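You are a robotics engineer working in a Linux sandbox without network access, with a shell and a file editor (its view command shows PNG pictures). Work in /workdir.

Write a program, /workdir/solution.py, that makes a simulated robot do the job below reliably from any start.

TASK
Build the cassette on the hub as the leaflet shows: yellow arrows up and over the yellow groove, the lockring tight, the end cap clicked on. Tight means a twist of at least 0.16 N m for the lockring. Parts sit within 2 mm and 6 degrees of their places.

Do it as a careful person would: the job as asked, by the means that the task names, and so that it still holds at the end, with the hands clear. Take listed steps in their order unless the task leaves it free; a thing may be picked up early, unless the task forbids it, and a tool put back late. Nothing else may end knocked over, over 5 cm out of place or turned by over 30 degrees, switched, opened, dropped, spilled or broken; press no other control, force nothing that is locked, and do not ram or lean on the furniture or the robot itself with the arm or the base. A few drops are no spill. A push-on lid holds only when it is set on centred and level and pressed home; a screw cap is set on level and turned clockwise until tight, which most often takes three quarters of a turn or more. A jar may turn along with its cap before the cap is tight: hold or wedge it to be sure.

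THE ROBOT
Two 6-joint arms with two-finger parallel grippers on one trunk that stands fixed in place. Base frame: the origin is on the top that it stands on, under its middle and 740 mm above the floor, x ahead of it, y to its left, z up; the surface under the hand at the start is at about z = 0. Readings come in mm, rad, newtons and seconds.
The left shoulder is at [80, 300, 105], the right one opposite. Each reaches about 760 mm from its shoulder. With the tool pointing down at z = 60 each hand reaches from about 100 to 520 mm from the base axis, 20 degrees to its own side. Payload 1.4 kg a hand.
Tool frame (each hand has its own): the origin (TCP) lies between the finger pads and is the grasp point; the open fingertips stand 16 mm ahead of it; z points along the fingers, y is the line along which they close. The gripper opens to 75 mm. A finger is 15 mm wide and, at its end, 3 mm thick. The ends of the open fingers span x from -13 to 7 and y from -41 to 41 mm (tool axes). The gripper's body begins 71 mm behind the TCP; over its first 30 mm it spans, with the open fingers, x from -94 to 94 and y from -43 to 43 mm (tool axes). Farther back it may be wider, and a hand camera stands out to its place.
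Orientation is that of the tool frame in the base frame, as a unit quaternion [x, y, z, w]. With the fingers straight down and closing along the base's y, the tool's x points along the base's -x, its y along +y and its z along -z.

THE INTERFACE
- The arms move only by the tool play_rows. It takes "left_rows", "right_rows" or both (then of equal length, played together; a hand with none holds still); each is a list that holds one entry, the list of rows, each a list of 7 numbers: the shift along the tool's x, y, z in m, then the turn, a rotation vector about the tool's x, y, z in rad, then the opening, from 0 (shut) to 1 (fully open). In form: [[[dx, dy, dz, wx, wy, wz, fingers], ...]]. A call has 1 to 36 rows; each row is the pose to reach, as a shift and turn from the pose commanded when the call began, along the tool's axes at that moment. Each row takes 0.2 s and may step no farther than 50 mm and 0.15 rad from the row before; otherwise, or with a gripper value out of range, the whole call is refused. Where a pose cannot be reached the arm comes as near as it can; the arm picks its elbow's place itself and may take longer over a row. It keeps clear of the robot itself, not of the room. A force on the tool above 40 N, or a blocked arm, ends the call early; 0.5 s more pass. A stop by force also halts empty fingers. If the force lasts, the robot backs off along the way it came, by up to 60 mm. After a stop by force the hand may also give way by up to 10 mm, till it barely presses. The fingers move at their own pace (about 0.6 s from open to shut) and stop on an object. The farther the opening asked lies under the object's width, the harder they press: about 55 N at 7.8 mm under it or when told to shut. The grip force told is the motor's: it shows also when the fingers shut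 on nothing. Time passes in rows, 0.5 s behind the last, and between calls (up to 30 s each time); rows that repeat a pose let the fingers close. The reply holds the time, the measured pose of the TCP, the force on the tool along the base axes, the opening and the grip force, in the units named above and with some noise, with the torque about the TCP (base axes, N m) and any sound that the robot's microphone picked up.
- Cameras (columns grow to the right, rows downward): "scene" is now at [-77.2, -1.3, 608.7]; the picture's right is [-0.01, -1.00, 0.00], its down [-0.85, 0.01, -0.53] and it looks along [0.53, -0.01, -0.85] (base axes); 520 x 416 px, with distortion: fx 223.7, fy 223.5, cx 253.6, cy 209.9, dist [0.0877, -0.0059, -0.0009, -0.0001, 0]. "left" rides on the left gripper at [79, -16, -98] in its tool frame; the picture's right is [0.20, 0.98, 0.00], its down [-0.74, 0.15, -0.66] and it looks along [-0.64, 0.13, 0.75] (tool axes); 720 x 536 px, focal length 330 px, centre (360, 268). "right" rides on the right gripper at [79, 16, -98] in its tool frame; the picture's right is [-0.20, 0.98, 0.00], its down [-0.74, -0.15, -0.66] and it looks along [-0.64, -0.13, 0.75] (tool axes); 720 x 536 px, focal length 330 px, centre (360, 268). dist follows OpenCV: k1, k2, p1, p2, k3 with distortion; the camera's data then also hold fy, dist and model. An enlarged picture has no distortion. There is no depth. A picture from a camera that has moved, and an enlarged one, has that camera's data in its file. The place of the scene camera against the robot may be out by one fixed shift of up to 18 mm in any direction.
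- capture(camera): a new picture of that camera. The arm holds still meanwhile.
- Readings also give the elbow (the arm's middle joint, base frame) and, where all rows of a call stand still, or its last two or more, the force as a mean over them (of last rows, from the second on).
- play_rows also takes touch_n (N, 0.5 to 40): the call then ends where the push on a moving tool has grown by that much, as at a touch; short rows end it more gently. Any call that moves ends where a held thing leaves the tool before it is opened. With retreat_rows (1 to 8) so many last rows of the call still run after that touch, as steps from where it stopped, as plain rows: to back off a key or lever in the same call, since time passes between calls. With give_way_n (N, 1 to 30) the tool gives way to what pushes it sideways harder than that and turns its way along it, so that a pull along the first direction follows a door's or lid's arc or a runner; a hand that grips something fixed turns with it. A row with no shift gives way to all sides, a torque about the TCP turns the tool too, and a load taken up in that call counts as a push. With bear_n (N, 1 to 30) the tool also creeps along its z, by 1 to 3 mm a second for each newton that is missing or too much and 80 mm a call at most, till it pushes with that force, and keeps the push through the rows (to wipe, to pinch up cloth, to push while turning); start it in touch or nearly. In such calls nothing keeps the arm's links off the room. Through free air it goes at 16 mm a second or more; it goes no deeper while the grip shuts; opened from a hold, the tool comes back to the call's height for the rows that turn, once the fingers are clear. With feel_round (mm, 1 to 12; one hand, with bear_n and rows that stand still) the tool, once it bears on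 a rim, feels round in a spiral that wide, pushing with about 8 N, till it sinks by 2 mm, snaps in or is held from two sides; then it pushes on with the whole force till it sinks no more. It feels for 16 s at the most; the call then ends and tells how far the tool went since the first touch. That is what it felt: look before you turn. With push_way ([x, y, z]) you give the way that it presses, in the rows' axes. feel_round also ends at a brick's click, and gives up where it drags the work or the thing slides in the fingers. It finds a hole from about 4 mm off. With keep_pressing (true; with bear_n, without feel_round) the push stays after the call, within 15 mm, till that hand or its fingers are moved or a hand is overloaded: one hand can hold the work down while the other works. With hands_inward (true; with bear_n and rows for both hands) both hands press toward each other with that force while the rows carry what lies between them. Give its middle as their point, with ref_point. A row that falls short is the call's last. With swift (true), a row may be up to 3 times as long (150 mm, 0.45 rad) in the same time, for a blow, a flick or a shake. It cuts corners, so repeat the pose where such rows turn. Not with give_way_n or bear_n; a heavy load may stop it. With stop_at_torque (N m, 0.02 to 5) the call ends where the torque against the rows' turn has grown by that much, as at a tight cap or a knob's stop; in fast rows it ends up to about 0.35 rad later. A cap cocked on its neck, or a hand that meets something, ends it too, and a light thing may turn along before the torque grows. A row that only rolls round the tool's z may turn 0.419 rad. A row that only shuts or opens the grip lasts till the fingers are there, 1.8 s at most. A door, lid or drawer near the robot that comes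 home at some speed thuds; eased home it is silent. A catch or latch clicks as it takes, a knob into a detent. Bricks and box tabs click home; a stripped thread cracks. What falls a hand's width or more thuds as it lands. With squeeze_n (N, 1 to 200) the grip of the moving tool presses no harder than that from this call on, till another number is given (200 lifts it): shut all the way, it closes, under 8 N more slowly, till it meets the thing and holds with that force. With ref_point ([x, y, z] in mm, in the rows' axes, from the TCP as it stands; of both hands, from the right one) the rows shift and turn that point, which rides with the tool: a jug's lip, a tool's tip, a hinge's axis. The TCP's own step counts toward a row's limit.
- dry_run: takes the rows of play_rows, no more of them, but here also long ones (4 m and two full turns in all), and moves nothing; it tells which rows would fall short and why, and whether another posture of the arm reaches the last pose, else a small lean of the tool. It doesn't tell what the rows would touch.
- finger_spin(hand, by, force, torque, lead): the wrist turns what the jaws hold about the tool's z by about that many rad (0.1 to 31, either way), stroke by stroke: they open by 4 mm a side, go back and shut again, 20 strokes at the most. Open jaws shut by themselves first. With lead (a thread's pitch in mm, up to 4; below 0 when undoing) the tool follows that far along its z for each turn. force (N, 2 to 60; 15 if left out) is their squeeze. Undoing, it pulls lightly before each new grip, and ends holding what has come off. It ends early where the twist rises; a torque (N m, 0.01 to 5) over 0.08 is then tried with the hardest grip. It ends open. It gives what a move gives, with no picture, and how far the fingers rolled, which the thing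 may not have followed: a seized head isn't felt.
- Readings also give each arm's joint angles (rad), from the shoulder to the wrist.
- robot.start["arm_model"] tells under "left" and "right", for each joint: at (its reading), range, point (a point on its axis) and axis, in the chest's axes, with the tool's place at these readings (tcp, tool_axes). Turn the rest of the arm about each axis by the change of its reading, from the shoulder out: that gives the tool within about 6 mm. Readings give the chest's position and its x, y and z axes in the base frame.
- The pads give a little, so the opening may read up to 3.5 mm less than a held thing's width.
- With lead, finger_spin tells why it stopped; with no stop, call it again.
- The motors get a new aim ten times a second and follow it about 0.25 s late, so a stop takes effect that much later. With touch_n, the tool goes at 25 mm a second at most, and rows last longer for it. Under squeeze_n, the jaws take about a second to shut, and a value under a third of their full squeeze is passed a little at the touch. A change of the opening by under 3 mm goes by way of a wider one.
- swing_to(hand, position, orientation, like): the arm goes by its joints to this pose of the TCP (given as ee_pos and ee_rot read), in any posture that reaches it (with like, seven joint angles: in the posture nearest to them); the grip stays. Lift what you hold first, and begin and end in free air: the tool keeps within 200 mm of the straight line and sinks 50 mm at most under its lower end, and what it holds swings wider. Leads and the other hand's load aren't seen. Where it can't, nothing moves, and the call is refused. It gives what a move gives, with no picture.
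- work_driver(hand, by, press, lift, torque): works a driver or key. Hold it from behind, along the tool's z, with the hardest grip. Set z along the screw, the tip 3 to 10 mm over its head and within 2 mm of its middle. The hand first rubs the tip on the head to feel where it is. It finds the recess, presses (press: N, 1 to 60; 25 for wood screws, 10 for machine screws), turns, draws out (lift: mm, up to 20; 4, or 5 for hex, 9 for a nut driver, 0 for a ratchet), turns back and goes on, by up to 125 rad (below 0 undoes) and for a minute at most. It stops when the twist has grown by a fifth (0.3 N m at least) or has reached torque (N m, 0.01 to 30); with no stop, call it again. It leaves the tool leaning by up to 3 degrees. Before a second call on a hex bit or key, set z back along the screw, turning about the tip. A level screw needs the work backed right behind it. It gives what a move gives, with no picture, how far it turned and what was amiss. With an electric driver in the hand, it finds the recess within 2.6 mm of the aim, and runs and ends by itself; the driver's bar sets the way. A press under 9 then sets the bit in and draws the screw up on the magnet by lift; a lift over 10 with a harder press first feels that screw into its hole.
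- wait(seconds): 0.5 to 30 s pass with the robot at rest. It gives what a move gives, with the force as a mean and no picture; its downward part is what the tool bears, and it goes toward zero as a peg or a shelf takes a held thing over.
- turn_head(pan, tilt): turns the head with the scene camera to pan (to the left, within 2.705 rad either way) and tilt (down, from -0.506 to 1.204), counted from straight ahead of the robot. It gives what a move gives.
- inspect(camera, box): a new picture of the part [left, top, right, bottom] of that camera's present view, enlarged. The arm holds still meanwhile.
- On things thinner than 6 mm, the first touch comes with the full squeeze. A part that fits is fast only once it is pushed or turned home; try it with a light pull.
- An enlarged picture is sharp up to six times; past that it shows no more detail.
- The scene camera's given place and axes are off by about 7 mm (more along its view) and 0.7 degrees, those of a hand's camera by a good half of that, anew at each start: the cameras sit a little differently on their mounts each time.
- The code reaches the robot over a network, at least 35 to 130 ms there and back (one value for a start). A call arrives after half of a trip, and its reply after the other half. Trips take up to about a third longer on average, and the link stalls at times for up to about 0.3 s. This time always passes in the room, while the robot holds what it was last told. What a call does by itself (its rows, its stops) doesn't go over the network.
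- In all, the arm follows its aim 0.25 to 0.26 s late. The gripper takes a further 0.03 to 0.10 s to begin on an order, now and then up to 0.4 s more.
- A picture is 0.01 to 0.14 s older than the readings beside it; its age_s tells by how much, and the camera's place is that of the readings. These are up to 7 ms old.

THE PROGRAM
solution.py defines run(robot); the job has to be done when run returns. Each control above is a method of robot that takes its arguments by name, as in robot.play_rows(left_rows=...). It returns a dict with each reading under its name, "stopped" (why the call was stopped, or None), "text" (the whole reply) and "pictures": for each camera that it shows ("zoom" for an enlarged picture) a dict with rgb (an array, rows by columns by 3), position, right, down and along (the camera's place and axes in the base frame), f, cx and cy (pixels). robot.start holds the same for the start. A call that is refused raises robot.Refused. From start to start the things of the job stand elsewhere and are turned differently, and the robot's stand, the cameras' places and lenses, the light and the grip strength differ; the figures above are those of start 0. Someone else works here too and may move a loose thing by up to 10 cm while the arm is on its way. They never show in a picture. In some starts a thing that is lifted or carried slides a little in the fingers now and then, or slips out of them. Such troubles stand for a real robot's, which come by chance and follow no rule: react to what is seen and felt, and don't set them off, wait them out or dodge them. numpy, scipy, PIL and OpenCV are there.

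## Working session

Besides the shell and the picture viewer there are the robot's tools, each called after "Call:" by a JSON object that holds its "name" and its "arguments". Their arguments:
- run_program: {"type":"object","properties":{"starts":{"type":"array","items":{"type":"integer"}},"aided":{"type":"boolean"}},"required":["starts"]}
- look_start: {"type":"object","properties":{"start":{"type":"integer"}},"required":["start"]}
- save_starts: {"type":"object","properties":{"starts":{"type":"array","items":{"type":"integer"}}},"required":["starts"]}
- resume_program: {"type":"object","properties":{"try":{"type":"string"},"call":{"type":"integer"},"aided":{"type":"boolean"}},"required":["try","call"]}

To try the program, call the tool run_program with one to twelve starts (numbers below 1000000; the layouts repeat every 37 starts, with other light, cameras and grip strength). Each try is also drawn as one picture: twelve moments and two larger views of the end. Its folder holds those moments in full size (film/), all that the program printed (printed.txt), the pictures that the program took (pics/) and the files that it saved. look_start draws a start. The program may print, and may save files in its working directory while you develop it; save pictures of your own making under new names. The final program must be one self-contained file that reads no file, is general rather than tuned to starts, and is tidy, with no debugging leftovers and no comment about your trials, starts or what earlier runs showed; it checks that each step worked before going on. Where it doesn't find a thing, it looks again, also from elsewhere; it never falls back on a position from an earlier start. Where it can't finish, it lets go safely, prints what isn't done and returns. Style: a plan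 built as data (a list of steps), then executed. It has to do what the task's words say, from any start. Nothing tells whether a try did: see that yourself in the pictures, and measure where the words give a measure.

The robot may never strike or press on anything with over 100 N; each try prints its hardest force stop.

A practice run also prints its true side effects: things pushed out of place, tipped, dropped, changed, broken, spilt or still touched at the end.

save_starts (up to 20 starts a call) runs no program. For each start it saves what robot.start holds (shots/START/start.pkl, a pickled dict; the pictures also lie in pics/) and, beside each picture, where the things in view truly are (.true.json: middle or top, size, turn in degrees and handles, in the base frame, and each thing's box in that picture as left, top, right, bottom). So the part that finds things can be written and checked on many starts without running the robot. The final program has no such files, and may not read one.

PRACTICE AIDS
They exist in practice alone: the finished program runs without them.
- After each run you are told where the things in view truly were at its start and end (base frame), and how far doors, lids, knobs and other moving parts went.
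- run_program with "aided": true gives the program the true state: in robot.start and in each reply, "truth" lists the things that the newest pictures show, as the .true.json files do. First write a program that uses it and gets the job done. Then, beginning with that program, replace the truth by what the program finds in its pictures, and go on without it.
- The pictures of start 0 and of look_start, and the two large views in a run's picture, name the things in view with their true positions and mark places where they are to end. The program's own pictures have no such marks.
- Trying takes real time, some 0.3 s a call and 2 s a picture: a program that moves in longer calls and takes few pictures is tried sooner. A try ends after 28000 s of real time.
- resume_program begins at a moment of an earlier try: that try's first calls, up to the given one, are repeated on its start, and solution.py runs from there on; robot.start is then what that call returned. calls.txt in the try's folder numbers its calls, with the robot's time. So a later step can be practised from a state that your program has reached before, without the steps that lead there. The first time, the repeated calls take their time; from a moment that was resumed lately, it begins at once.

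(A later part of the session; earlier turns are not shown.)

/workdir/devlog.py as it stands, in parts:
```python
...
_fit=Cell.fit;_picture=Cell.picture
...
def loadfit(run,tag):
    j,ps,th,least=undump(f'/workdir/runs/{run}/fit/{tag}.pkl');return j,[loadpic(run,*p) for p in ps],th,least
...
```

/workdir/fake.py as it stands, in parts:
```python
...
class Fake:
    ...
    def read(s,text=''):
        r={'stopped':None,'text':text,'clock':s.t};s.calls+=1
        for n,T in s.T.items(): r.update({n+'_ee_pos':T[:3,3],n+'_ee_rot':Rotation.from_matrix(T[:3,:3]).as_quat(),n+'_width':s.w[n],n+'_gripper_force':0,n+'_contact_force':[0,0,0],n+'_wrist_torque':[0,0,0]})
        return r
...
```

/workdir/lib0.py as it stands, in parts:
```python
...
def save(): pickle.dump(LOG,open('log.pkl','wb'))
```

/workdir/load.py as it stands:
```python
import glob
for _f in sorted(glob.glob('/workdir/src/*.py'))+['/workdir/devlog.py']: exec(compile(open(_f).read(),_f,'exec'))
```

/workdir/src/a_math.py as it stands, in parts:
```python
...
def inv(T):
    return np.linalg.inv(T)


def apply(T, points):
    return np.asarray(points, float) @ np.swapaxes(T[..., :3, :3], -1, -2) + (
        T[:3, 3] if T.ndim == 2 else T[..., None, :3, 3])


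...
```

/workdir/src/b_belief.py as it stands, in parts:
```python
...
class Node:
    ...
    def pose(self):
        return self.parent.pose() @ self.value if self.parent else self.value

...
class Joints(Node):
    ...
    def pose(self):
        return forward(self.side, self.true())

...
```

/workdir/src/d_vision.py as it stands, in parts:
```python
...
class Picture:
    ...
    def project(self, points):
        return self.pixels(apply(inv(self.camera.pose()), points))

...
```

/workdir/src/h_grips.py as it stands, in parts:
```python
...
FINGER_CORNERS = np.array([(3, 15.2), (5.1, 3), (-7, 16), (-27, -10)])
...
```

View /workdir/runs/022_start6/fit/0604.jpg

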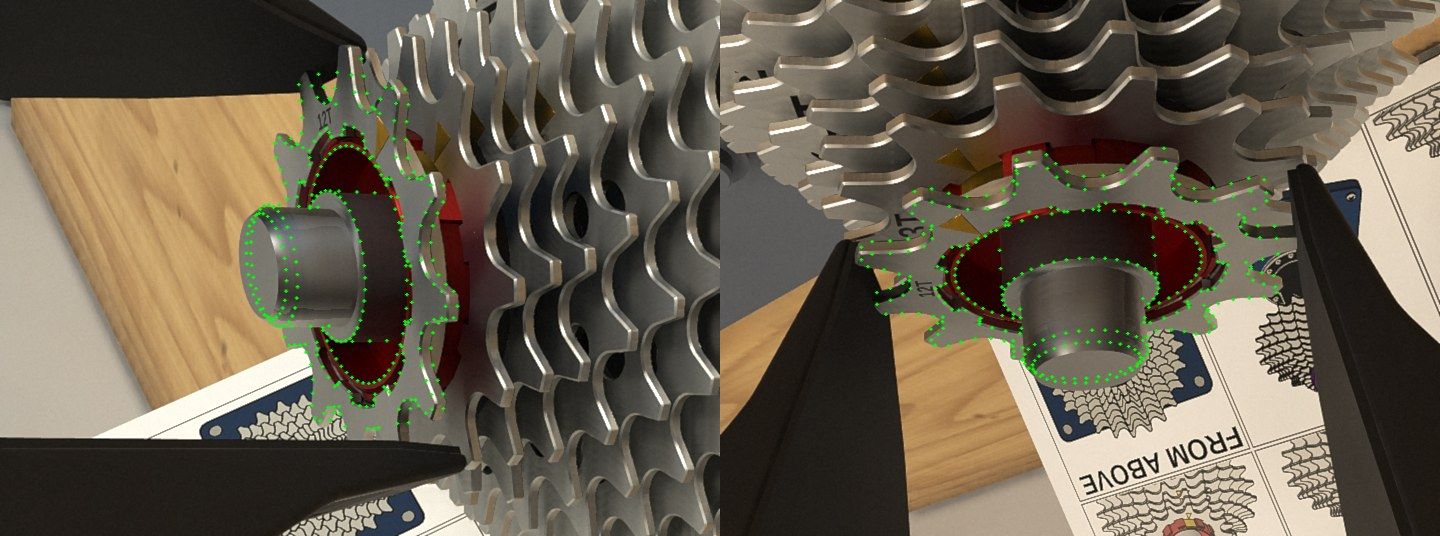

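```bash
cd /workdir; python -c "
from PIL import Image
a=Image.open('runs/022_start6/raw/0603.png').crop((220,20,560,500)).resize((680,960),Image.LANCZOS)
b=Image.open('runs/022_start6/raw/0604.png').crop((100,90,640,400)).resize((1080,620),Image.LANCZOS)
m=Image.new('RGB',(1760,960));m.paste(a,(0,0));m.paste(b,(680,0));m.save('pics/m.png')"; grep -n "===== 12" -A110 runs/022_start1/dev.txt | grep -v "fit \[" | cut -c1-200 | sed -n 10,80p
```

```text
696-508    play l 7 lag [ 0.07  0.5  -0.38  0.02 -0.14  0.18] F [1.1 0.8 0.5] w 8.9 g 0.1  
698-510    play r 19 lag [ 0.05 -0.42  0.23 -0.38  0.19 -0.01] F [2.4 1.2 1. ] w 51.8 g 24.6  [ 0.42  0.08 26.04  0.26 -0.52  0.02]
701-513 WATCH 12-tooth sprocket [ 0.44  0.75 25.5   0.45 -0.59  0.01] -> [-0.26  0.3  24.65  0.24 -0.43 -0.06] dG [-0.58 -0.39 -0.75 -0.22  0.16 -0.1 ]
702-513 >> thread right 12-tooth sprocket  t 804.2
703-514    play r 2 lag [ 0.01 -0.58  0.45 -0.48  0.08  0.03] F [3.6 4.7 3.4] w 51.8 g 25.2  [-0.36 -0.26 19.03  0.12  0.04  0.04]
704-515    play r 3 lag [-0.2  -0.41  0.19 -0.42 -0.08 -0.08] F [-0.8 -2.6 -1.6] w 51.8 g 24.7  [ 1.28 -0.2   5.23  0.08  0.05  0.03]
706-516 WATCH 12-tooth sprocket [ 1.28 -0.2   5.23  0.08  0.05  0.03] -> [ 1.31 -0.53  5.48  0.19 -0.05  0.13] dG [ 0.    0.    0.01  0.15 -0.13  0.02]
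707-517    play r 1 lag [-0.07 -0.37  0.28 -0.44  0.04 -0.1 ] F [3.3 3.3 3.1] w 51.8 g 24.5  [-0.02  0.04  5.62 -0.1  -0.02 -0.05]
708-518    play r 1 lag [-0.03 -0.34  0.1  -0.2  -0.03  0.03] F [1.8 2.1 2.1] w 51.8 g 25.1  [-0.65  0.26  4.35  0.    0.13  0.03]
711-519 WATCH 12-tooth sprocket [-0.65  0.26  4.35  0.    0.13  0.03] -> [ 0.51 -1.27  3.82  0.23  0.    0.19] dG [ 1.12 -1.5  -0.54  0.23 -0.12  0.15]
712-520    play r 6 lag [0.01 0.18 0.51 0.95 0.09 0.12] F [1.3 2.1 2.5] w 51.8 g 24.8  [ 0.29 -0.16 -4.88  0.04 -0.27  0.14]
714-522 WATCH 12-tooth sprocket [ 0.29 -0.16 -4.88  0.04 -0.27  0.14] -> [ 0.24  0.1  -4.7  -0.32 -0.4   0.05] dG [-1.42  1.25  0.28 -0.27  0.07 -0.26]
715-522 >> let_down right 12-tooth sprocket  t 812.1
716-523    play r 1 lag [0.14 0.3  0.77 0.71 0.51 0.08] F [1.  1.5 3.8] w 51.8 g 24.7  [ 0.48 -0.29 -5.04 -0.38 -0.18  0.03]
717-524    play r 2 lag [ 0.14  0.13  0.89 -0.03  0.29  0.18] F [0.6 0.4 1.5] w 62.7 g 0.1  [ 1.79  2.1  -6.38  0.34 -0.58  0.01]
718-525    play r 4 lag [ 0.14  0.31 -0.45  0.39  0.25  0.18] F [-3.1 -2.4 -3. ] w 62.7 g 0.0  
719-525 >> seated 12-tooth sprocket left t 816.2
721-526 << seated True
722-526 CHECKPOINT
723-526 ===== 11
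724-526 >> take right 11-tooth sprocket  t 816.2
725-527    play r 17 lag [-0.05 -0.14  0.33 -0.17 -0.21  0.11] F [-2.   2.3 -1.5] w 62.7 g 0.0  
728-530    play r 3 lag [ 0.2  -0.08  0.19 -0.19 -0.08  0.42] F [-0.8 -0.8  1.2] w 62.7 g 0.0  
730-532    play r 2 lag [ 0.24  0.19  0.11 -0.32  0.15  0.29] F [ 0.6 -1.1  1.5] w 62.7 g 0.1  
731-533    play r 1 lag [ 0.28  0.36  0.05 -0.41  0.3   0.21] F [-0.5 -1.   0.4] w 62.7 g 0.1  
732-534    play r 1 lag [-0.09  0.45  0.   -0.28  0.09 -0.19] F [-0.5  0.5  0. ] w 62.7 g 0.0  
733-535    play r 1 lag [-0.25  0.52 -0.18 -0.02  0.01 -0.67] F [0.3 0.5 0.6] w 62.7 g 0.1  
734-536    play r 2 lag [-0.2   0.11 -0.1   0.01 -0.03  0.13] F [ 0.2 -0.4  0.1] w 47.9 g 22.2 {'squeeze_n': 25} 
735-537    play r 6 lag [-0.18 -0.19 -0.36  0.3   0.1   0.17] F [-1.7 -0.3 -2.8] w 47.9 g 21.7  
736-537 >> bring right 11-tooth sprocket t 830.2
737-538    play l 11 lag [-0.12 -0.54  0.64 -0.9   0.13  0.41] F [ 5.6 -0.6  1.4] w 8.9 g 0.1  
739-540    play r 17 lag [ 0.12 -0.32 -0.05 -0.18  0.44  0.06] F [1.6 1.8 1.5] w 47.9 g 22.0  [ 0.73  0.06 25.36  0.1  -0.66  0.12]
742-543 WATCH 11-tooth sprocket [ 0.9   0.25 24.98  0.3  -0.63  0.22] -> [ 0.5  -0.14 24.57  0.73 -0.28  0.08] dG [-0.56 -0.44 -0.59  0.41  0.36 -0.17]
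743-543 >> thread right 11-tooth sprocket  t 838.0
744-544    play r 2 lag [-0.1  -0.31 -0.14  0.02  0.11  0.15] F [1.5 1.5 0.9] w 47.9 g 21.3  [-0.08 -0.66 18.84  0.17  0.31  0.15]
745-545    play r 3 lag [-0.13 -0.21 -0.01 -0.28 -0.09  0.11] F [1.4 2.  2. ] w 47.9 g 22.0  [ 0.42  0.9   6.54  0.17  0.06 -0.09]
747-546 WATCH 11-tooth sprocket [ 0.42  0.9   6.54  0.17  0.06 -0.09] -> [ 1.16  0.18  6.55  0.28 -0.04  0.09] dG [ 0.01 -0.02  0.    0.16 -0.02  0.02]
748-547    play r 6 lag [-0.14  0.75  0.49  0.91 -0.2   0.14] F [0.3 0.2 1.5] w 47.9 g 21.8  [-0.28 -0.12 -1.33 -0.22  0.31  0.02]
750-549 WATCH 11-tooth sprocket [-0.28 -0.12 -1.33 -0.22  0.31  0.02] -> [-0.06 -0.19 -1.32 -0.22  0.36 -0.04] dG [-0.01  0.1  -0.03 -0.    0.07 -0.17]
751-550    play r 24 lag [-0.22  1.07  0.89  1.59 -0.07 -0.09] F [-2.8 -2.5  1.6] w 47.9 g 21.9  [ 0.15  0.05 -1.84 -0.1   0.25 -0.19]
753-552 WATCH 11-tooth sprocket [ 0.15  0.05 -1.84 -0.1   0.25 -0.19] -> [-0.24  0.14 -1.57 -0.25  0.25 -0.15] dG [-0.04 -0.05 -0.03 -0.12 -0.05  0.08]
754-553    play r 9 lag [-0.08 -0.13  0.16 -0.18  0.08 -0.1 ] F [-1.1 -0.7 -2.1] w 47.9 g 22.1  [ 0.29 -0.66  8.46 -0.33  0.12 -0.15]
755-554    play r 1 lag [-0.1   0.18  0.02  0.    0.03 -0.19] F [-0.3 -0.5 -1.4] w 47.9 g 21.8  [ 0.04 -0.03  7.98 -0.23  0.26 -0.08]
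757-556 WATCH 11-tooth sprocket [ 0.04 -0.03  7.98 -0.23  0.26 -0.08] -> [-0.11  0.39  7.65 -0.12  0.23 -0.13] dG [ 0.05  0.02  0.02  0.02  0.01 -0.03]
758-557    play r 1 lag [-0.17  0.27  0.13 -0.14 -0.03 -0.33] F [0.1 0.3 0.6] w 47.9 g 21.8  [ 0.41 -0.01  6.62 -0.09  0.12 -0.12]
759-558    play r 1 lag [-0.18  0.3  -0.16 -0.04 -0.06 -0.3 ] F [1.1 1.1 0.5] w 47.9 g 22.0  [ 0.61  0.54  3.99  0.1  -0.05 -0.03]
761-559 WATCH 11-tooth sprocket [ 0.61  0.54  3.99  0.1  -0.05 -0.03] -> [ 0.26  0.64  4.22  0.09 -0.2  -0.18] dG [-0.2   0.08  0.14 -0.01 -0.18 -0.14]
762-560    play r 6 lag [-0.1   0.81  0.93  0.57 -0.02 -0.35] F [2.2 2.1 6.7] w 47.9 g 21.6  [-0.4  -0.07 -1.75 -0.03 -0.11 -0.07]
764-562 WATCH 11-tooth sprocket [-0.4  -0.07 -1.75 -0.03 -0.11 -0.07] -> [-0.27  0.26 -1.58  0.03  0.14  0.08] dG [ 0.25 -0.01 -0.09  0.01  0.2   0.13]
765-563    play r 24 lag [-0.22  1.45  0.89  1.69  0.05 -0.04] F [-2.1 -1.6  2.7] w 47.9 g 21.8  [-0.33  0.66 -1.83  0.13  0.46  0.41]
767-565 WATCH 11-tooth sprocket [-0.33  0.66 -1.83  0.13  0.46  0.41] -> [-0.21  0.36 -1.53  0.13  0.41  0.43] dG [ 0.04  0.04  0.03  0.07 -0.04 -0.04]
768-566    play r 8 lag [ 0.04  0.04 -0.48  0.24 -0.07 -0.12] F [-1.  -0.4 -3.8] w 47.9 g 21.8  [-0.82  1.86  1.41  0.41 -0.17 -0.11]
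769-567    play r 2 lag [-0.01 -0.02 -0.3   0.08 -0.08 -0.09] F [-0.8 -0.8 -2.7] w 47.9 g 21.7  [ 0.21 -0.27  6.93  0.04 -0.02  0.07]
771-569 WATCH 11-tooth sprocket [ 0.21 -0.27  6.93  0.04 -0.02  0.07] -> [ 0.01  0.07  5.98  0.18 -0.06  0.11] dG [-0.09 -0.12 -0.06 -0.03  0.01  0.02]
772-570    play r 6 lag [-0.19  0.68  0.46  0.95 -0.47 -0.1 ] F [-4.8 -3.3 -1.3] w 47.9 g 21.3  [ 0.02 -0.19 -1.91  0.18  0.26  1.03]
774-572 WATCH 11-tooth sprocket [ 0.02 -0.19 -1.91  0.18  0.26  1.03] -> [-0.01  0.07 -1.38  0.21  0.3   0.95] dG [ 0.06  0.06  0.04  0.06  0.   -0.05]
775-573    play r 24 lag [-0.13  1.05  0.84  1.72 -0.32 -0.03] F [0.2 0.  5.3] w 47.9 g 21.8  [-0.73  0.91 -1.57  0.32  0.33  0.92]
777-575 WATCH 11-tooth sprocket [-0.73  0.91 -1.57  0.32  0.33  0.92] -> [ 0.1   0.11 -1.63  0.26  0.07  1.11] dG [ 0.39 -0.1   0.08  0.01 -0.19  0.17]
778-576    play r 8 lag [-0.01 -0.04 -0.17  0.12  0.03  0.15] F [-0.9 -1.2 -0.9] w 47.9 g 21.8  [ 0.35 -1.04  7.24  0.02 -0.16  0.42]
779-577    play r 1 lag [ 0.   -0.39  0.51 -0.41  0.33  0.37] F [-0.1 -0.4  0.2] w 47.9 g 21.5  [ 0.17 -0.83  7.32  0.03 -0.28  0.33]
781-579 WATCH 11-tooth sprocket [ 0.17 -0.83  7.32  0.03 -0.28  0.33] -> [ 0.13 -0.83  6.96 -0.02 -0.11  0.16] dG [-0.32  0.12 -0.06 -0.07  0.22 -0.19]
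782-580    play r 6 lag [0.16 0.67 0.77 0.9  0.33 0.18] F [-3.7 -3.8 -0.7] w 47.9 g 21.8  [-0.44  0.66 -1.88 -0.36  0.19 -1.3 ]
784-582 WATCH 11-tooth sprocket [-0.44  0.66 -1.88 -0.36  0.19 -1.3 ] -> [-0.22  0.2  -1.41 -0.36  0.26 -1.22] dG [-0.03  0.04  0.    0.06  0.03 -0.03]
785-583    play r 24 lag [-0.11  1.24  0.92  1.8   0.02 -0.1 ] F [-1.1  0.8  2.9] w 47.9 g 21.5  [ 0.1   0.57 -1.37 -0.13  0.56 -1.43]
787-585 WATCH 11-tooth sprocket [ 0.1   0.57 -1.37 -0.13  0.56 -1.43] -> [ 0.15  0.39 -1.37 -0.15  0.54 -1.41] dG [-0.04 -0.01 -0.02 -0.02 -0.01 -0.02]
788-586    play r 9 lag [-0.18  0.01 -0.58  0.32 -0.23 -0.05] F [-2.8 -3.2 -3.5] w 47.9 g 21.6  [ 0.92 -0.47  4.91  0.12  0.22 -0.25]
789-587    play r 1 lag [-0.2   0.21 -0.88  0.58 -0.35 -0.14] F [-0.5 -0.3 -0.4] w 47.9 g 21.2  [ 0.02  0.21  6.51 -0.06  0.17 -0.1 ]
791-589 WATCH 11-tooth sprocket [ 0.02  0.21  6.51 -0.06  0.17 -0.1 ] -> [0.31 0.3  6.11 0.03 0.17 0.02] dG [ 0.08  0.01  0.05 -0.03  0.02  0.03]
792-590    play r 6 lag [-0.17  0.66  0.41  0.83 -0.29 -0.02] F [-1.3 -0.5  2. ] w 47.9 g 21.3  [ 0.38  0.28 -1.45  0.18 -0.24  0.14]
794-592 WATCH 11-tooth sprocket [ 0.38  0.28 -1.45  0.18 -0.24  0.14] -> [ 0.13  0.5  -1.18  0.18 -0.15  0.06] dG [ 0.02  0.04  0.01 -0.    0.02 -0.05]
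```

View /workdir/pics/m.png

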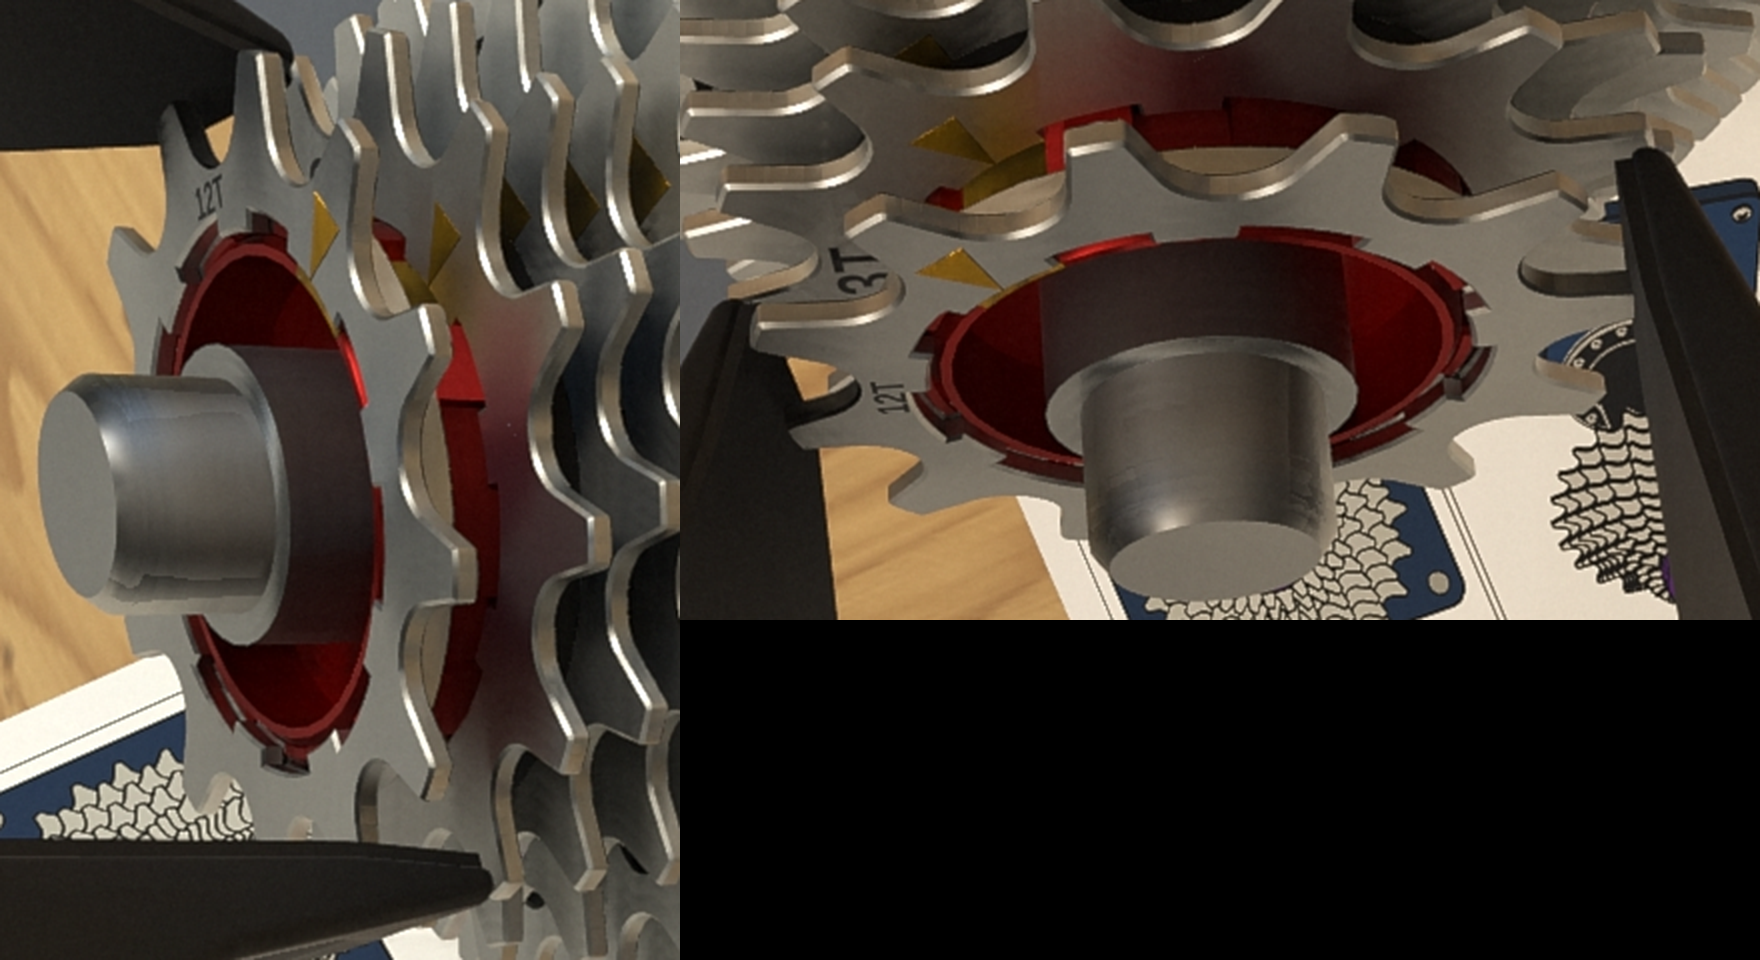

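```bash
cd /workdir; cat > t.py <<'E'
exec(open('load.py').read())
class Job(Finding): pass
ims=[]
for run,tag in(('022_start6','0604'),('022_start1','0552'),('022_start1','0522')):
    j,ps,th,least=loadfit(run,tag);p=th[0];a=j.right
    j.__class__=Job
    _fit(j,ps,th,least)
    pts=np.array([(x,s*a.width/2,z) for x,z in FINGER_CORNERS for s in(-1,1)])
    loc=apply(inv(p.value),pts);print(run,p.name,'below top',p.shape.height-loc[:,2],'lean',np.degrees(np.arccos(-inv(p.value)[2,2])),'hub z',apply(inv(j.hub.pose())@a.pose(),pts)[:,2])
    print('  grip in tool',apply(p.value,(0,0,p.shape.height-.8)))
    for pic in ps[:1]:
        im=pic.rgb.copy()
        for s in(-1,1):
            for y in(0,3):
                P=pic.project(apply(a.pose(),[(x,s*(a.width/2+y),z) for x,z in FINGER_CORNERS[[1,0,2,3]]]))
                cv2.polylines(im,[(P*16).astype(np.int32)],False,(0,255,255) if y else (255,0,0),1,cv2.LINE_AA,4)
        ims.append(im)
Image.fromarray(np.hstack(ims)).save('pics/m.png')
E
python t.py
```

```text
022_start6 12-tooth sprocket below top [  6.95   6.96  -3.01  -3.     3.17   3.19 -29.04 -29.02] lean 26.66394108567369 hub z [-5.92 -5.92  4.05  4.05 -2.17 -2.17 30.03 30.03]
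  grip in tool [-2.45  0.16 11.05]
022_start1 11-tooth sprocket below top [  4.83   4.39  -5.12  -5.56   1.05   0.6  -31.17 -31.62] lean 26.76128807979929 hub z [-2.49 -1.98  7.42  7.92  1.36  1.86 33.61 34.12]
  grip in tool [ 1.36  0.04 11.76]
022_start1 12-tooth sprocket below top [  4.81   4.78  -5.11  -5.15   1.     0.96 -31.24 -31.28] lean 26.9303621855839 hub z [-5.77 -5.31  4.18  4.64 -1.98 -1.52 30.23 30.7 ]
  grip in tool [-1.54  0.12 13.02]
```

View /workdir/pics/m.png

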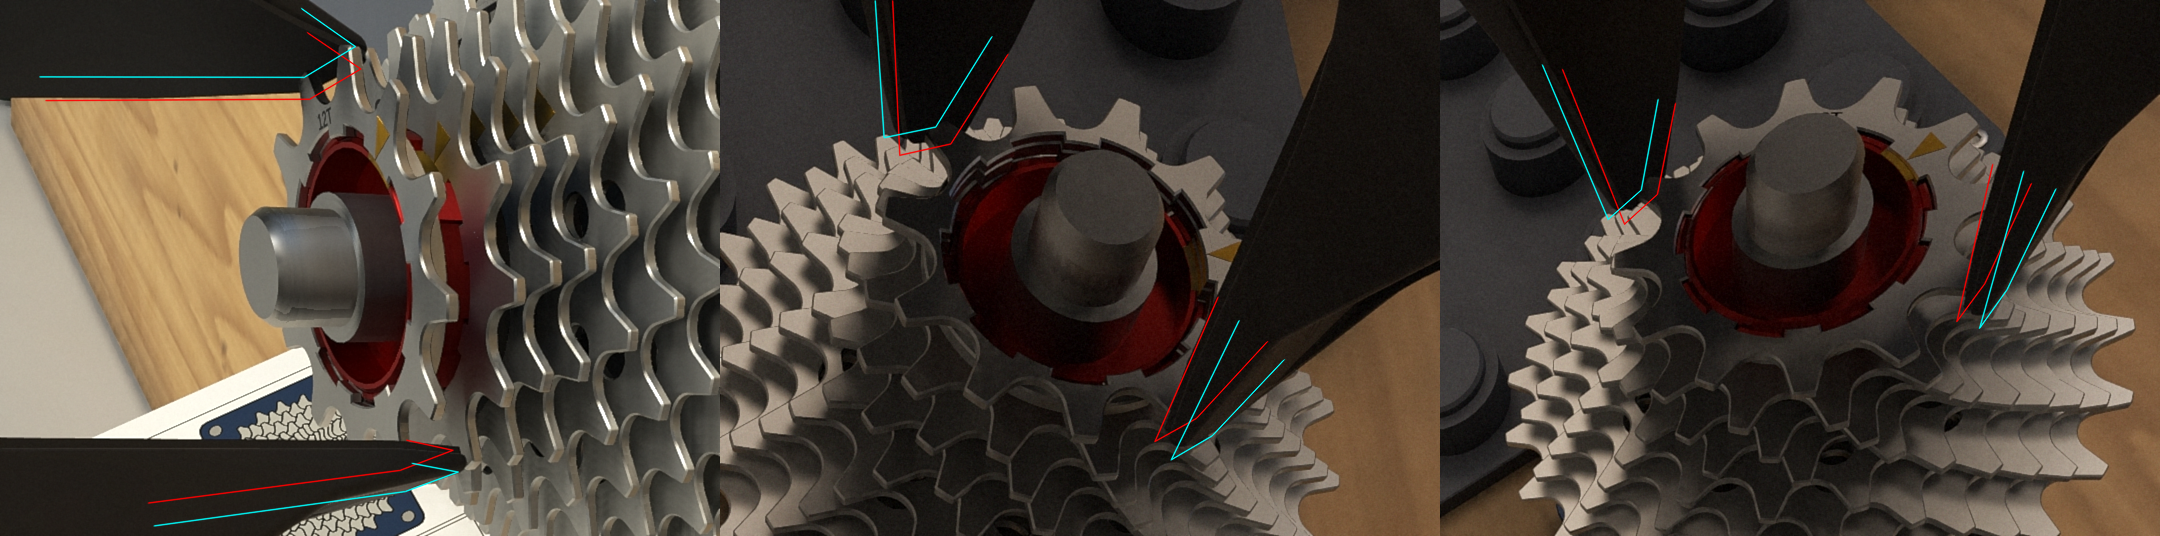

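```bash
cd /workdir; for s in 1 12 15 6; do echo start $s; awk '/>> let_down/{n=0;p=1;printf "%s %s:", $4,$5} p&&/play/{n++; if(n<=3){m=split($0,a,"["); printf " w%s[%s |", "", substr(a[m],1,22)}} />> seated/{if(p)print ""; p=0}' runs/022_start$s/dev.txt | cut -c1-150; done | head -70; grep -n "===== 21" -A60 runs/022_start0/dev.txt | cut -c1-190 | tail -45
```

```text
start 1
left 25-tooth: w[  1.46   1.3  -35.75   | w[  1.66  -0.57 -37.28   | w[ 1.   0.8 -2.5] w 4.3  |
right spacer: w[  0.02  -0.01 -31.24   | w[  0.18  -0.52 -31.17   | w[-4.7 -5.2 -3.4] w 52.5 |
right 23-tooth: w[  0.45  -0.48 -25.75   | w[  1.02   0.3  -24.87   | w[ 2.3  0.4 -1.5] w 4.0  |
right spacer: w[  0.52  -0.2  -28.12   | w[  0.59   0.26 -28.12   | w[-1.5 -1.4 -1.5] w 52.5 |
left 21-tooth: w[  1.03   1.13 -25.09   | w[  0.17   0.36 -21.45   | w[ 1.7 -1.3 -3.1] w 4.0  |
right spacer: w[  0.03   0.08 -22.8    | w[  0.3    0.53 -22.7    | w[-2.8 -2.1 -1.8] w 52.5 |
left 19-tooth: w[  0.82   0.77 -22.29   | w[  0.75   0.38 -18.14   | w[ 1.7 -3.3 -4.8] w 5.3  |
right spacer: w[ -0.74   0.82 -19.18   | w[ -0.54   0.78 -18.94   | w[1.  0.9 0.6] w 52.5 g  |
left 17-tooth: w[  0.4    0.21 -18.07   | w[  0.01   0.01 -14.66   | w[ 1.3 -2.5 -3.8] w 5.3  |
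right spacer: w[  0.99  -0.52 -15.64   | w[  1.25   0.39 -15.5    | w[-1.  -2.4 -2.9] w 52.8 |
left 15-tooth: w[ -0.05   0.67 -15.65   | w[ 1.6 -1.7 -3.1] w 5.3  |
right spacer: w[ -0.35   0.57 -10.2    | w[ -0.32   0.87 -11.24   | w[-2.8 -2.2 -1.7] w 52.8 |
right 14-tooth: w[  0.53   0.23 -11.27   | w[  0.53   0.72 -11.66   | w[-2.5 -2.1 -2.1] w 70.6 |
right spacer: w[ 1.    0.25 -8.81  0.1 | w[ 1.3   0.14 -8.8   0.2 | w[-2.1 -1.4 -2.3] w 52.8 |
right 13-tooth: w[ 3.92  4.11 -8.69  1.4 | w[3.9 2.7 2.6] w 66.7 g  |
right 12-tooth: w[ 0.48 -0.29 -5.04 -0.3 | w[ 1.79  2.1  -6.38  0.3 | w[-3.1 -2.4 -3. ] w 62.7 |
start 12
left 25-tooth: w[ -0.11   0.99 -35.75   | w[ -0.4    0.69 -35.73   | w[  5.1 -10.1  -3.8] w 4 |
right spacer: w[  1.34  -0.31 -30.13   | w[  0.02   0.16 -30.27   | w[-0.5  3.8 -3.8] w 52.5 |
left 23-tooth: w[  0.81   0.2  -25.94   | w[ 5.2 -9.4 -4.6] w 3.9  |
right spacer: w[  1.46  -0.65 -26.86   | w[  1.47  -0.56 -26.56   | w[ 0.1  0.8 -3.8] w 52.5 |
left 21-tooth: w[ -0.13   0.4  -19.61   | w[  4.5 -10.   -2.8] w 3 |
right spacer: w[  0.65   0.12 -21.37   | w[  0.71   0.   -22.64   | w[ -0.1    1.19 -22.52   |
left 19-tooth: w[ -0.67  -0.09 -23.41   | w[-0.3 -1.4 -5.3] w 5.2  |
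right spacer: w[  0.29  -0.45 -20.01   | w[  0.67   0.17 -19.22   | w[-2.4  0.7 -2.8] w 52.5 |
left 17-tooth: w[  0.33  -0.01 -18.73   | w[  0.26  -0.07 -15.66   | w[ 0.4 -2.4 -1.4] w 5.2  |
right spacer: w[  0.81   0.08 -14.65   | w[  0.17  -1.24 -14.46   | w[-1.1  1.6 -2.4] w 52.5 |
left 15-tooth: w[  0.4   -0.88 -16.52   | w[ 0.6 -2.8 -1. ] w 4.9  |
right spacer: w[ 0.45 -0.09 -9.64  0.1 | w[  0.84   0.12 -10.22   | w[  1.41   1.5  -10.33   |
right 14-tooth: w[ 0.57  0.11 -9.46 -0.2 | w[  4.69  -1.32 -11.29   | w[-0.3  1.5 -3.2] w 71.5 |
right spacer: w[ 0.28 -0.65 -7.06 -0.2 | w[-0.04 -0.88 -6.89 -0.1 | w[-1.4  1.2 -2.8] w 52.8 |
right 13-tooth: w[  4.35  -2.04 -10.1    | w[-0.6  0.7 -2.5] w 66.8 |
start 15
left 25-tooth: w[ -1.22  -0.85 -37.39   | w[ -0.17  -0.42 -36.09   | w[-0.4 -3.4 -1. ] w 4.2  |
right spacer: w[  0.81   0.14 -29.83   | w[  0.19  -0.73 -29.77   | w[-0.9  0.4 -1.2] w 52.5 |
left 23-tooth: w[  2.2    0.85 -30.24   | w[ 0.3 -3.5 -1.3] w 4.0  |
right spacer: w[  0.8    0.2  -26.52   | w[  1.05  -0.09 -26.4    | w[-1.7  1.3 -2. ] w 52.5 |
left 21-tooth: w[  3.14   1.52 -26.95   | w[  1.19   0.32 -22.72   | w[ 8.1 -7.1 -3.2] w 5.5  |
right spacer: w[  0.44  -1.37 -22.08   | w[  0.11  -0.37 -21.87   | w[-1.6 -0.1 -1.7] w 52.5 |
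left 19-tooth: w[  0.51  -0.14 -17.26   | w[ 2.2 -4.2 -1.4] w 5.2  |
right spacer: w[  0.59  -0.93 -16.67   | w[  0.88   0.47 -16.88   | w[  0.88   0.72 -16.78   |
right 17-tooth: w[ -0.51  -0.43 -19.17   | w[ -0.83  -1.18 -18.95   | w[ 2.1 -1.5 -4. ] w 5.0  |
right spacer: w[  0.85  -0.21 -12.76   | w[  1.1    0.83 -12.64   | w[  0.8    0.73 -12.54   |
right 15-tooth: w[  0.69  -0.12 -15.31   | w[  0.52   0.35 -11.77   | w[ 2.7  0.1 -4.4] w 5.0  |
right spacer: w[ 0.52 -0.09 -9.07  0.1 | w[ 0.83  1.26 -9.28  0.2 | w[ 0.61  1.15 -9.16  0.2 |
right 14-tooth: w[ 0.65 -0.06 -9.88 -0.0 | w[  1.97   0.1  -10.1    | w[-1.7  1.6 -4.8] w 70.8 |
right spacer: w[ 0.69 -1.27 -7.99 -0.1 | w[ 0.87 -1.06 -7.88 -0.0 | w[-2.1  0.2 -1.1] w 52.9 |
right 13-tooth: w[ 3.2  -1.   -7.36 -0.2 | w[-0.7  0.   2.3] w 66.8 |
start 6
left 25-tooth: w[  1.79   0.2  -27.53   | w[ 2.1 -2.5 -0.1] w 4.2  |
right spacer: w[  0.82  -0.38 -30.4    | w[ -0.11  -0.1  -29.8    | w[-3.   0.4 -5.1] w 52.8 |
left 23-tooth: w[ -1.14  -0.84 -30.07   | w[  0.63  -0.66 -27.37   | w[ 1.2 -6.  -2.5] w 3.8  |
right spacer: w[  0.69  -0.48 -24.14   | w[  0.32  -0.07 -24.25   | w[ -0.86  -0.69 -23.95   |
left 21-tooth: w[  0.13  -0.06 -24.81   | w[ 5.  -7.4 -2.4] w 5.6  |
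right spacer: w[  0.4    0.4  -22.58   | w[ -0.56  -0.31 -21.85   | w[-2.  -0.3 -3.3] w 52.5 |
left 19-tooth: w[ -0.07  -0.16 -21.11   | w[ 6.1 -8.4 -3.5] w 4.9  |
right spacer: w[ -0.03  -0.64 -17.8    | w[ -0.27  -0.3  -17.27   | w[-2.6  0.4 -2.8] w 52.5 |
left 17-tooth: w[  0.37   0.46 -19.15   | w[  1.15   0.44 -15.54   | w[ 2.9 -4.9 -1.8] w 4.9  |
right spacer: w[  0.33   0.38 -13.7    | w[  0.5    1.36 -13.88   | w[  0.09   1.13 -13.89   |
left 15-tooth: w[  0.78  -1.27 -16.64   | w[ 4.5 -6.8 -1.2] w 4.9  |
right spacer: w[  0.93  -0.14 -13.09   | w[  0.96  -0.32 -12.96   | w[ 1.2  0.8 -0.3] w 52.5 |
right 14-tooth: w[ 0.93  0.16 -9.61 -0.0 | w[ 1.86 -0.65 -9.95 -0.0 | w[-2.1 -0.3 -2.1] w 70.7 |
right spacer: w[ 0.5  -0.4  -5.71 -0.1 | w[ 0.89  1.14 -5.49  0.4 | w[ 0.16  0.14 -5.51  0.0 |
right 13-tooth: w[-0.04 -0.84 -5.03  0.0 | w[-2.3  1.6 -2.7] w 66.8 |
286:199 ===== 21
287-199 >> take left 21-tooth sprocket  t 310.9
288-200    play r 22 lag [-0.39 -0.05 -0.02  0.   -0.56 -0.22] F [ 0.3  0.8 -3.1] w 52.6 g 0.2  
289-201    play l 29 lag [ 0.22 -0.31  0.48 -0.16  0.29  0.04] F [-1.4  1.3 -1.5] w 21.1 g 0.0  
290-202 fit ['leftx1.0'] OK hub q0.40 d2.8/0.4 rack q0.80 d1.6/0.4 t0.2
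291-203 fit ['leftx2.9'] OK 21-tooth  q0.51 d0.4/0.2 rack q0.67 d0.1/0.0 t0.2
292-204    play l 4 lag [ 0.11 -0.27  0.06 -0.15  0.35 -0.28] F [ 1.  -0.9  0.6] w 21.1 g 0.0  
293-205 fit ['leftx2.6'] OK 21-tooth  q0.48 d1.0/0.3 rack q0.68 d1.2/0.2 t0.2
294-206    play l 4 lag [ 0.06 -0.2   0.49 -0.36  0.56 -0.09] F [-0.3 -0.8  0.6] w 21.1 g 0.1  
295-207    play l 1 lag [-0.15 -0.13 -0.15  0.24  0.21 -0.08] F [0.5 1.  0.9] w 21.1 g 0.1  
296-208    play l 2 lag [ 0.05 -0.02 -0.21  0.18  0.32 -0.04] F [ 0.5 -0.4  0.1] w 0.9 g 55.4 {'squeeze_n': 200} 
297-209    play l 6 lag [ 0.1  -0.23 -0.75  0.6   0.31 -0.  ] F [-4.4  2.9 -4. ] w 0.6 g 54.8  
298-209 >> bring left 21-tooth sprocket t 331.1
299-210    play r 16 lag [ 0.28  0.85 -0.62  0.11 -0.39  0.31] F [-0.3  0.3  0.8] w 7.0 g 0.1  
300-211 fit ['rightx1.0'] OK hub q0.64 d3.1/0.4 freehub q0.61 d2.3/0.4 tray q0.71 d2.4/0.4 t0.3
301-213    play l 40 lag [-0.01  0.45  0.32 -1.86  0.03 -0.2 ] F [-0.5 -0.2  0.9] w 0.6 g 55.1  [-0.06  0.57 27.04 -0.85 -0.37 -0.03]
302-214 fit ['leftx1.0'] OK hub q0.42 d4.2/1.1 freehub q0.52 d2.0/1.1 tray q0.43 d6.2/1.1 rack q0.63 d5.6/1.1 t0.2
303-216 fit ['rightx2.1', 'leftx3.2'] REJECTED 21-tooth  q0.34 d0.0/0.0 freehub q0.49 d0.0/0.0 t0.3
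304-216 fit ['rightx2.1', 'leftx3.2'] OK 21-tooth  q0.56 d13.5/6.2 freehub q0.58 d0.3/0.1 t0.3
305-216 WATCH 21-tooth sprocket [-1.63  0.2  26.51 -1.91 -0.31 -0.02] -> [-15.08   1.53  26.6   -1.56  -1.01  -6.22] dG [-13.35   1.35   0.28   0.32  -0.63  -6.19]
306-216 >> thread left 21-tooth sprocket  t 345.3
307-217    play l 4 lag [-0.1   0.31 -0.21 -1.57 -0.05 -0.53] F [-0.9  3.5  1.9] w 0.6 g 54.8  [ 0.92 -1.48 16.28 -0.03 -0.09 -0.02]
308-218    play l 1 lag [-0.12  0.15 -0.11 -1.34 -0.05 -0.7 ] F [-0.2  0.8 -1.5] w 0.6 g 54.9  [ 0.28  0.01 18.2   0.32  0.01 -0.02]
309-219    play l 3 lag [-0.01 -0.19 -0.08  0.39  0.13  0.4 ] F [0.1 1.4 1.4] w 0.6 g 55.4  [-0.55  0.39  7.57  0.3   0.34 -0.07]
310-220 fit ['rightx2.2'] OK 21-tooth  q0.64 d1.3/0.8 freehub q0.56 d0.3/0.1 t0.2
311-220 WATCH 21-tooth sprocket [-0.55  0.39  7.57  0.3   0.34 -0.07] -> [-1.46 -0.19  7.31 -0.49  0.5   0.04] dG [-0.03 -0.03  0.06 -0.34  0.18  0.  ]
312-221    play l 1 lag [-0.06 -0.21  0.05 -1.07  0.07 -0.04] F [ 0.7 -1.1 -1.4] w 0.6 g 55.2  [-0.35  0.47  2.35 -1.   -0.16  0.02]
313-222    play l 1 lag [-0.17 -0.48  0.05 -0.17  0.    0.24] F [0.1 0.2 0.5] w 0.6 g 54.9  [ 0.51  0.71  4.35  0.02  0.1  -0.04]
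314-223 fit ['rightx2.2'] OK 21-tooth  q0.66 d1.9/0.3 freehub q0.56 d0.2/0.1 t0.2
315-223 WATCH 21-tooth sprocket [ 0.51  0.71  4.35  0.02  0.1  -0.04] -> [-1.17  0.17  4.44 -0.32  0.24  0.01] dG [-0.21  0.02  0.04 -0.21  0.13 -0.09]
316-224    play l 6 lag [ 0.    0.64  0.38  2.29  0.29 -0.68] F [ 2.7 -3.3 -1.9] w 0.6 g 54.4  [-0.65 -0.93  0.    1.04  0.15 -0.08]
317-225    play l 24 lag [0.16 0.04 0.39 0.86 0.6  0.45] F [ 0.6 -2.3  0.3] w 0.6 g 55.0  [ -0.79   0.05 -15.9   -4.18  -0.91  -0.53]
318-225 >> let_down left 21-tooth sprocket  t 359.6
319-226    play l 3 lag [ 0.01  0.57  0.28 -0.36  0.77 -0.06] F [1.3 0.7 2.4] w 0.6 g 55.2  [  1.01   0.86 -26.36  -0.29  -0.19  -0.32]
320-227    play l 2 lag [0.23 0.1  0.08 2.37 1.09 0.32] F [ 0.3 -0.6  1.1] w 5.1 g 0.1  [  0.24   0.39 -23.12   1.38   0.32  -0.45]
321-227 TROUBLE the left arm does not reach far enough
```

```bash
cd /workdir; grep -n "===== lockring" -A150 runs/022_start22/dev.txt | cut -c1-170 | grep -v "   play" | tail -90
```

```text
44:41 ===== lockring
45-41 >> find lockring t 83.5
48-44 >> examine lockring  t 85.2
50-46 fit ['rightx1.0'] OK hub q0.61 d5.1/0.8 tray q0.27 d6.2/0.8 t0.2
51-46 >> identify right lockring  t 89.5
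52-47 fit ['rightx3.9'] OK lockring q0.75 d1.6/0.1 t0.2
53-47 fit ['rightx3.9'] OK lockring q0.37 d1.6/5.6 t0.1
54-47 fit ['rightx3.9'] OK lockring q0.55 d2.6/16.5 t0.1
55-47 fit ['rightx3.9'] OK lockring q0.52 d1.0/20.5 t0.1
56-47 fit ['rightx3.9'] OK lockring q0.77 d2.2/25.0 t0.1
57-47 fit ['rightx3.9'] OK lockring q0.57 d3.9/24.6 t0.1
58-47 fit ['rightx3.9'] REJECTED lockring q0.20 d0.0/0.0 t0.1
59-47 fit ['rightx3.9'] REJECTED lockring q0.21 d0.0/0.0 t0.1
60-47 fit ['rightx3.9'] REJECTED lockring q0.14 d0.0/0.0 t0.2
61-47 fit ['rightx3.9'] REJECTED lockring q0.17 d0.0/0.0 t0.2
62-47 fit ['rightx3.9'] REJECTED lockring q0.13 d0.0/0.0 t0.2
63-47 fit ['rightx3.9'] REJECTED lockring q0.06 d0.0/0.0 t0.2
64-47 fit ['rightx3.9'] REJECTED lockring q0.10 d0.0/0.0 t0.4
65-47 fit ['rightx3.9'] REJECTED lockring q0.12 d0.0/0.0 t0.3
66-47 fit ['rightx3.9'] REJECTED lockring q0.14 d0.0/0.0 t0.2
67-47 fit ['rightx3.9'] REJECTED lockring q0.14 d0.0/0.0 t0.1
68-47 fit ['rightx3.9'] REJECTED lockring q0.22 d0.0/0.0 t0.1
69-47 fit ['rightx3.9'] REJECTED lockring q0.20 d0.0/0.0 t0.1
70-47 >> stand_up lockring t 89.5
71-47 >> take right lockring  t 89.5
73-49 fit ['rightx1.0'] OK hub q0.39 d1.5/0.2 freehub q0.55 d1.1/0.3 tray q0.24 d1.7/0.3 t0.2
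74-50 fit ['rightx4.6'] OK lockring q0.55 d0.8/0.1 t0.1
76-52 fit ['rightx4.2'] OK lockring q0.57 d0.5/0.1 t0.1
84-59 >> set_down right lockring   t 107.0
86-61 fit ['rightx1.0'] OK rack q0.71 d3.0/0.4 t0.1
87-62 fit ['rightx3.8'] OK lockring q0.57 d0.3/0.1 t0.1
93-67 CHECKPOINT
94-67 ===== end cap
95-67 >> find end cap t 119.1
98-70 >> examine end cap  t 124.4
100-72 fit ['rightx1.0'] OK hub q0.53 d1.2/0.4 freehub q0.45 d1.2/0.4 tray q0.30 d3.3/0.5 rack q0.71 d1.5/0.5 t0.2
101-72 >> identify right end cap  t 128.9
102-73 fit ['rightx4.9'] OK end cap q0.62 d2.4/1.2 t0.1
103-73 fit ['rightx4.9'] OK end cap q0.38 d2.7/8.2 t0.1
104-73 fit ['rightx4.9'] OK end cap q0.59 d4.4/25.0 t0.1
105-73 fit ['rightx4.9'] OK end cap q0.62 d3.8/24.1 t0.1
106-73 fit ['rightx4.9'] OK end cap q0.63 d3.1/24.1 t0.1
107-73 fit ['rightx4.9'] OK end cap q0.49 d4.6/24.8 t0.1
108-73 fit ['rightx4.9'] REJECTED end cap q0.14 d0.0/0.0 t0.1
109-73 fit ['rightx4.9'] REJECTED end cap q0.34 d0.0/0.0 t0.1
110-73 fit ['rightx4.9'] REJECTED end cap q0.26 d0.0/0.0 t0.1
111-73 fit ['rightx4.9'] REJECTED end cap q0.10 d0.0/0.0 t0.1
112-73 fit ['rightx4.9'] OK end cap q0.46 d9.9/25.4 t0.1
113-73 fit ['rightx4.9'] OK end cap q0.47 d9.2/18.5 t0.1
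114-73 fit ['rightx4.9'] REJECTED end cap q0.24 d0.0/0.0 t0.1
115-73 fit ['rightx4.9'] REJECTED end cap q0.20 d0.0/0.0 t0.1
116-73 fit ['rightx4.9'] REJECTED end cap q0.22 d0.0/0.0 t0.1
117-73 fit ['rightx4.9'] REJECTED end cap q0.12 d0.0/0.0 t0.1
118-73 fit ['rightx4.9'] REJECTED end cap q0.13 d0.0/0.0 t0.1
119-73 fit ['rightx4.9'] REJECTED end cap q0.25 d0.0/0.0 t0.1
120-73 >> stand_up end cap t 128.9
121-73 >> take right end cap  t 128.9
123-75 fit ['rightx1.0'] OK hub q0.51 d1.1/0.3 freehub q0.74 d0.7/0.3 rack q0.65 d0.5/0.3 t0.3
124-76 fit ['rightx6.0'] OK end cap q0.47 d1.4/0.6 t0.1
126-78 fit ['rightx6.0'] OK end cap q0.48 d1.0/0.5 t0.1
131-82 >> set_down right end cap   t 145.5
133-84 fit ['rightx1.0'] OK rack q0.58 d1.5/0.2 t0.2
134-85 fit ['rightx5.9'] OK end cap q0.52 d2.3/2.2 t0.1
139-89 CHECKPOINT
140-89 ===== study
142-91 fit ['rightx1.0'] OK hub q0.58 d4.9/1.0 freehub q0.43 d2.8/1.0 tray q0.16 d6.5/1.0 t0.3
143-92 fit ['rightx5.3'] REJECTED 14-tooth  q0.06 d0.0/0.0 tray q0.08 d0.0/0.0 t0.1
144-93 fit ['rightx4.4'] REJECTED 13-tooth  q0.07 d0.0/0.0 tray q0.05 d0.0/0.0 t0.2
145-94 fit ['rightx4.9'] REJECTED 12-tooth  q0.01 d0.0/0.0 tray q0.01 d0.0/0.0 t0.2
146-95 fit ['rightx4.6'] REJECTED 11-tooth  q0.07 d0.0/0.0 tray q0.12 d0.0/0.0 t0.2
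148-97 fit ['rightx1.0'] OK hub q0.59 d1.0/0.2 freehub q0.68 d0.7/0.2 tray q0.12 d1.1/0.2 rack q0.62 d1.3/0.2 t0.3
149-98 fit ['rightx3.2'] REJECTED 14-tooth  q0.06 d0.0/0.0 tray q0.10 d0.0/0.0 t0.2
150-99 fit ['rightx2.3'] REJECTED 13-tooth  q0.08 d0.0/0.0 tray q0.08 d0.0/0.0 t0.2
152-101 fit ['rightx1.0'] OK hub q0.57 d1.5/0.3 freehub q0.59 d1.0/0.3 tray q0.12 d1.0/0.3 rack q0.54 d2.1/0.3 t0.3
153-102 fit ['rightx3.5'] REJECTED 14-tooth  q0.06 d0.0/0.0 tray q0.08 d0.0/0.0 t0.3
154-103 fit ['rightx2.7'] REJECTED 13-tooth  q0.09 d0.0/0.0 tray q0.07 d0.0/0.0 t0.2
156-105 fit ['rightx1.0'] OK hub q0.56 d0.6/0.2 freehub q0.50 d0.4/0.2 tray q0.13 d1.3/0.2 rack q0.49 d0.9/0.2 t0.3
157-106 fit ['rightx3.0'] REJECTED 14-tooth  q0.05 d0.0/0.0 tray q0.10 d0.0/0.0 t0.2
158-107 fit ['rightx2.3'] REJECTED 13-tooth  q0.06 d0.0/0.0 tray q0.09 d0.0/0.0 t0.2
160-109 fit ['rightx1.0'] OK hub q0.38 d6.7/1.1 freehub q0.52 d4.1/1.1 tray q0.22 d8.0/1.1 t0.3
161-110 fit ['rightx3.5'] REJECTED 14-tooth  q0.08 d0.0/0.0 tray q0.23 d0.0/0.0 t0.1
162-111 fit ['rightx2.4'] REJECTED 13-tooth  q0.07 d0.0/0.0 tray q0.12 d0.0/0.0 t0.2
164-113 fit ['rightx1.0'] OK hub q0.57 d4.7/0.7 tray q0.22 d5.3/0.7 t0.2
165-114 fit ['rightx3.5'] REJECTED 14-tooth  q0.09 d0.0/0.0 tray q0.19 d0.0/0.0 t0.2
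166-115 fit ['rightx2.3'] REJECTED 13-tooth  q0.10 d0.0/0.0 tray q0.13 d0.0/0.0 t0.2
168-117 fit ['rightx1.0'] OK hub q0.46 d2.5/0.4 freehub q0.56 d1.5/0.4 tray q0.24 d2.8/0.5 rack q0.60 d3.4/0.5 t0.3
169-118 fit ['rightx3.1'] REJECTED 14-tooth  q0.10 d0.0/0.0 tray q0.12 d0.0/0.0 t0.1
170-119 fit ['rightx2.6'] REJECTED 13-tooth  q0.08 d0.0/0.0 tray q0.15 d0.0/0.0 t0.2
171-119 TROUBLE the arrow of the 14-tooth sprocket is not in sight
```

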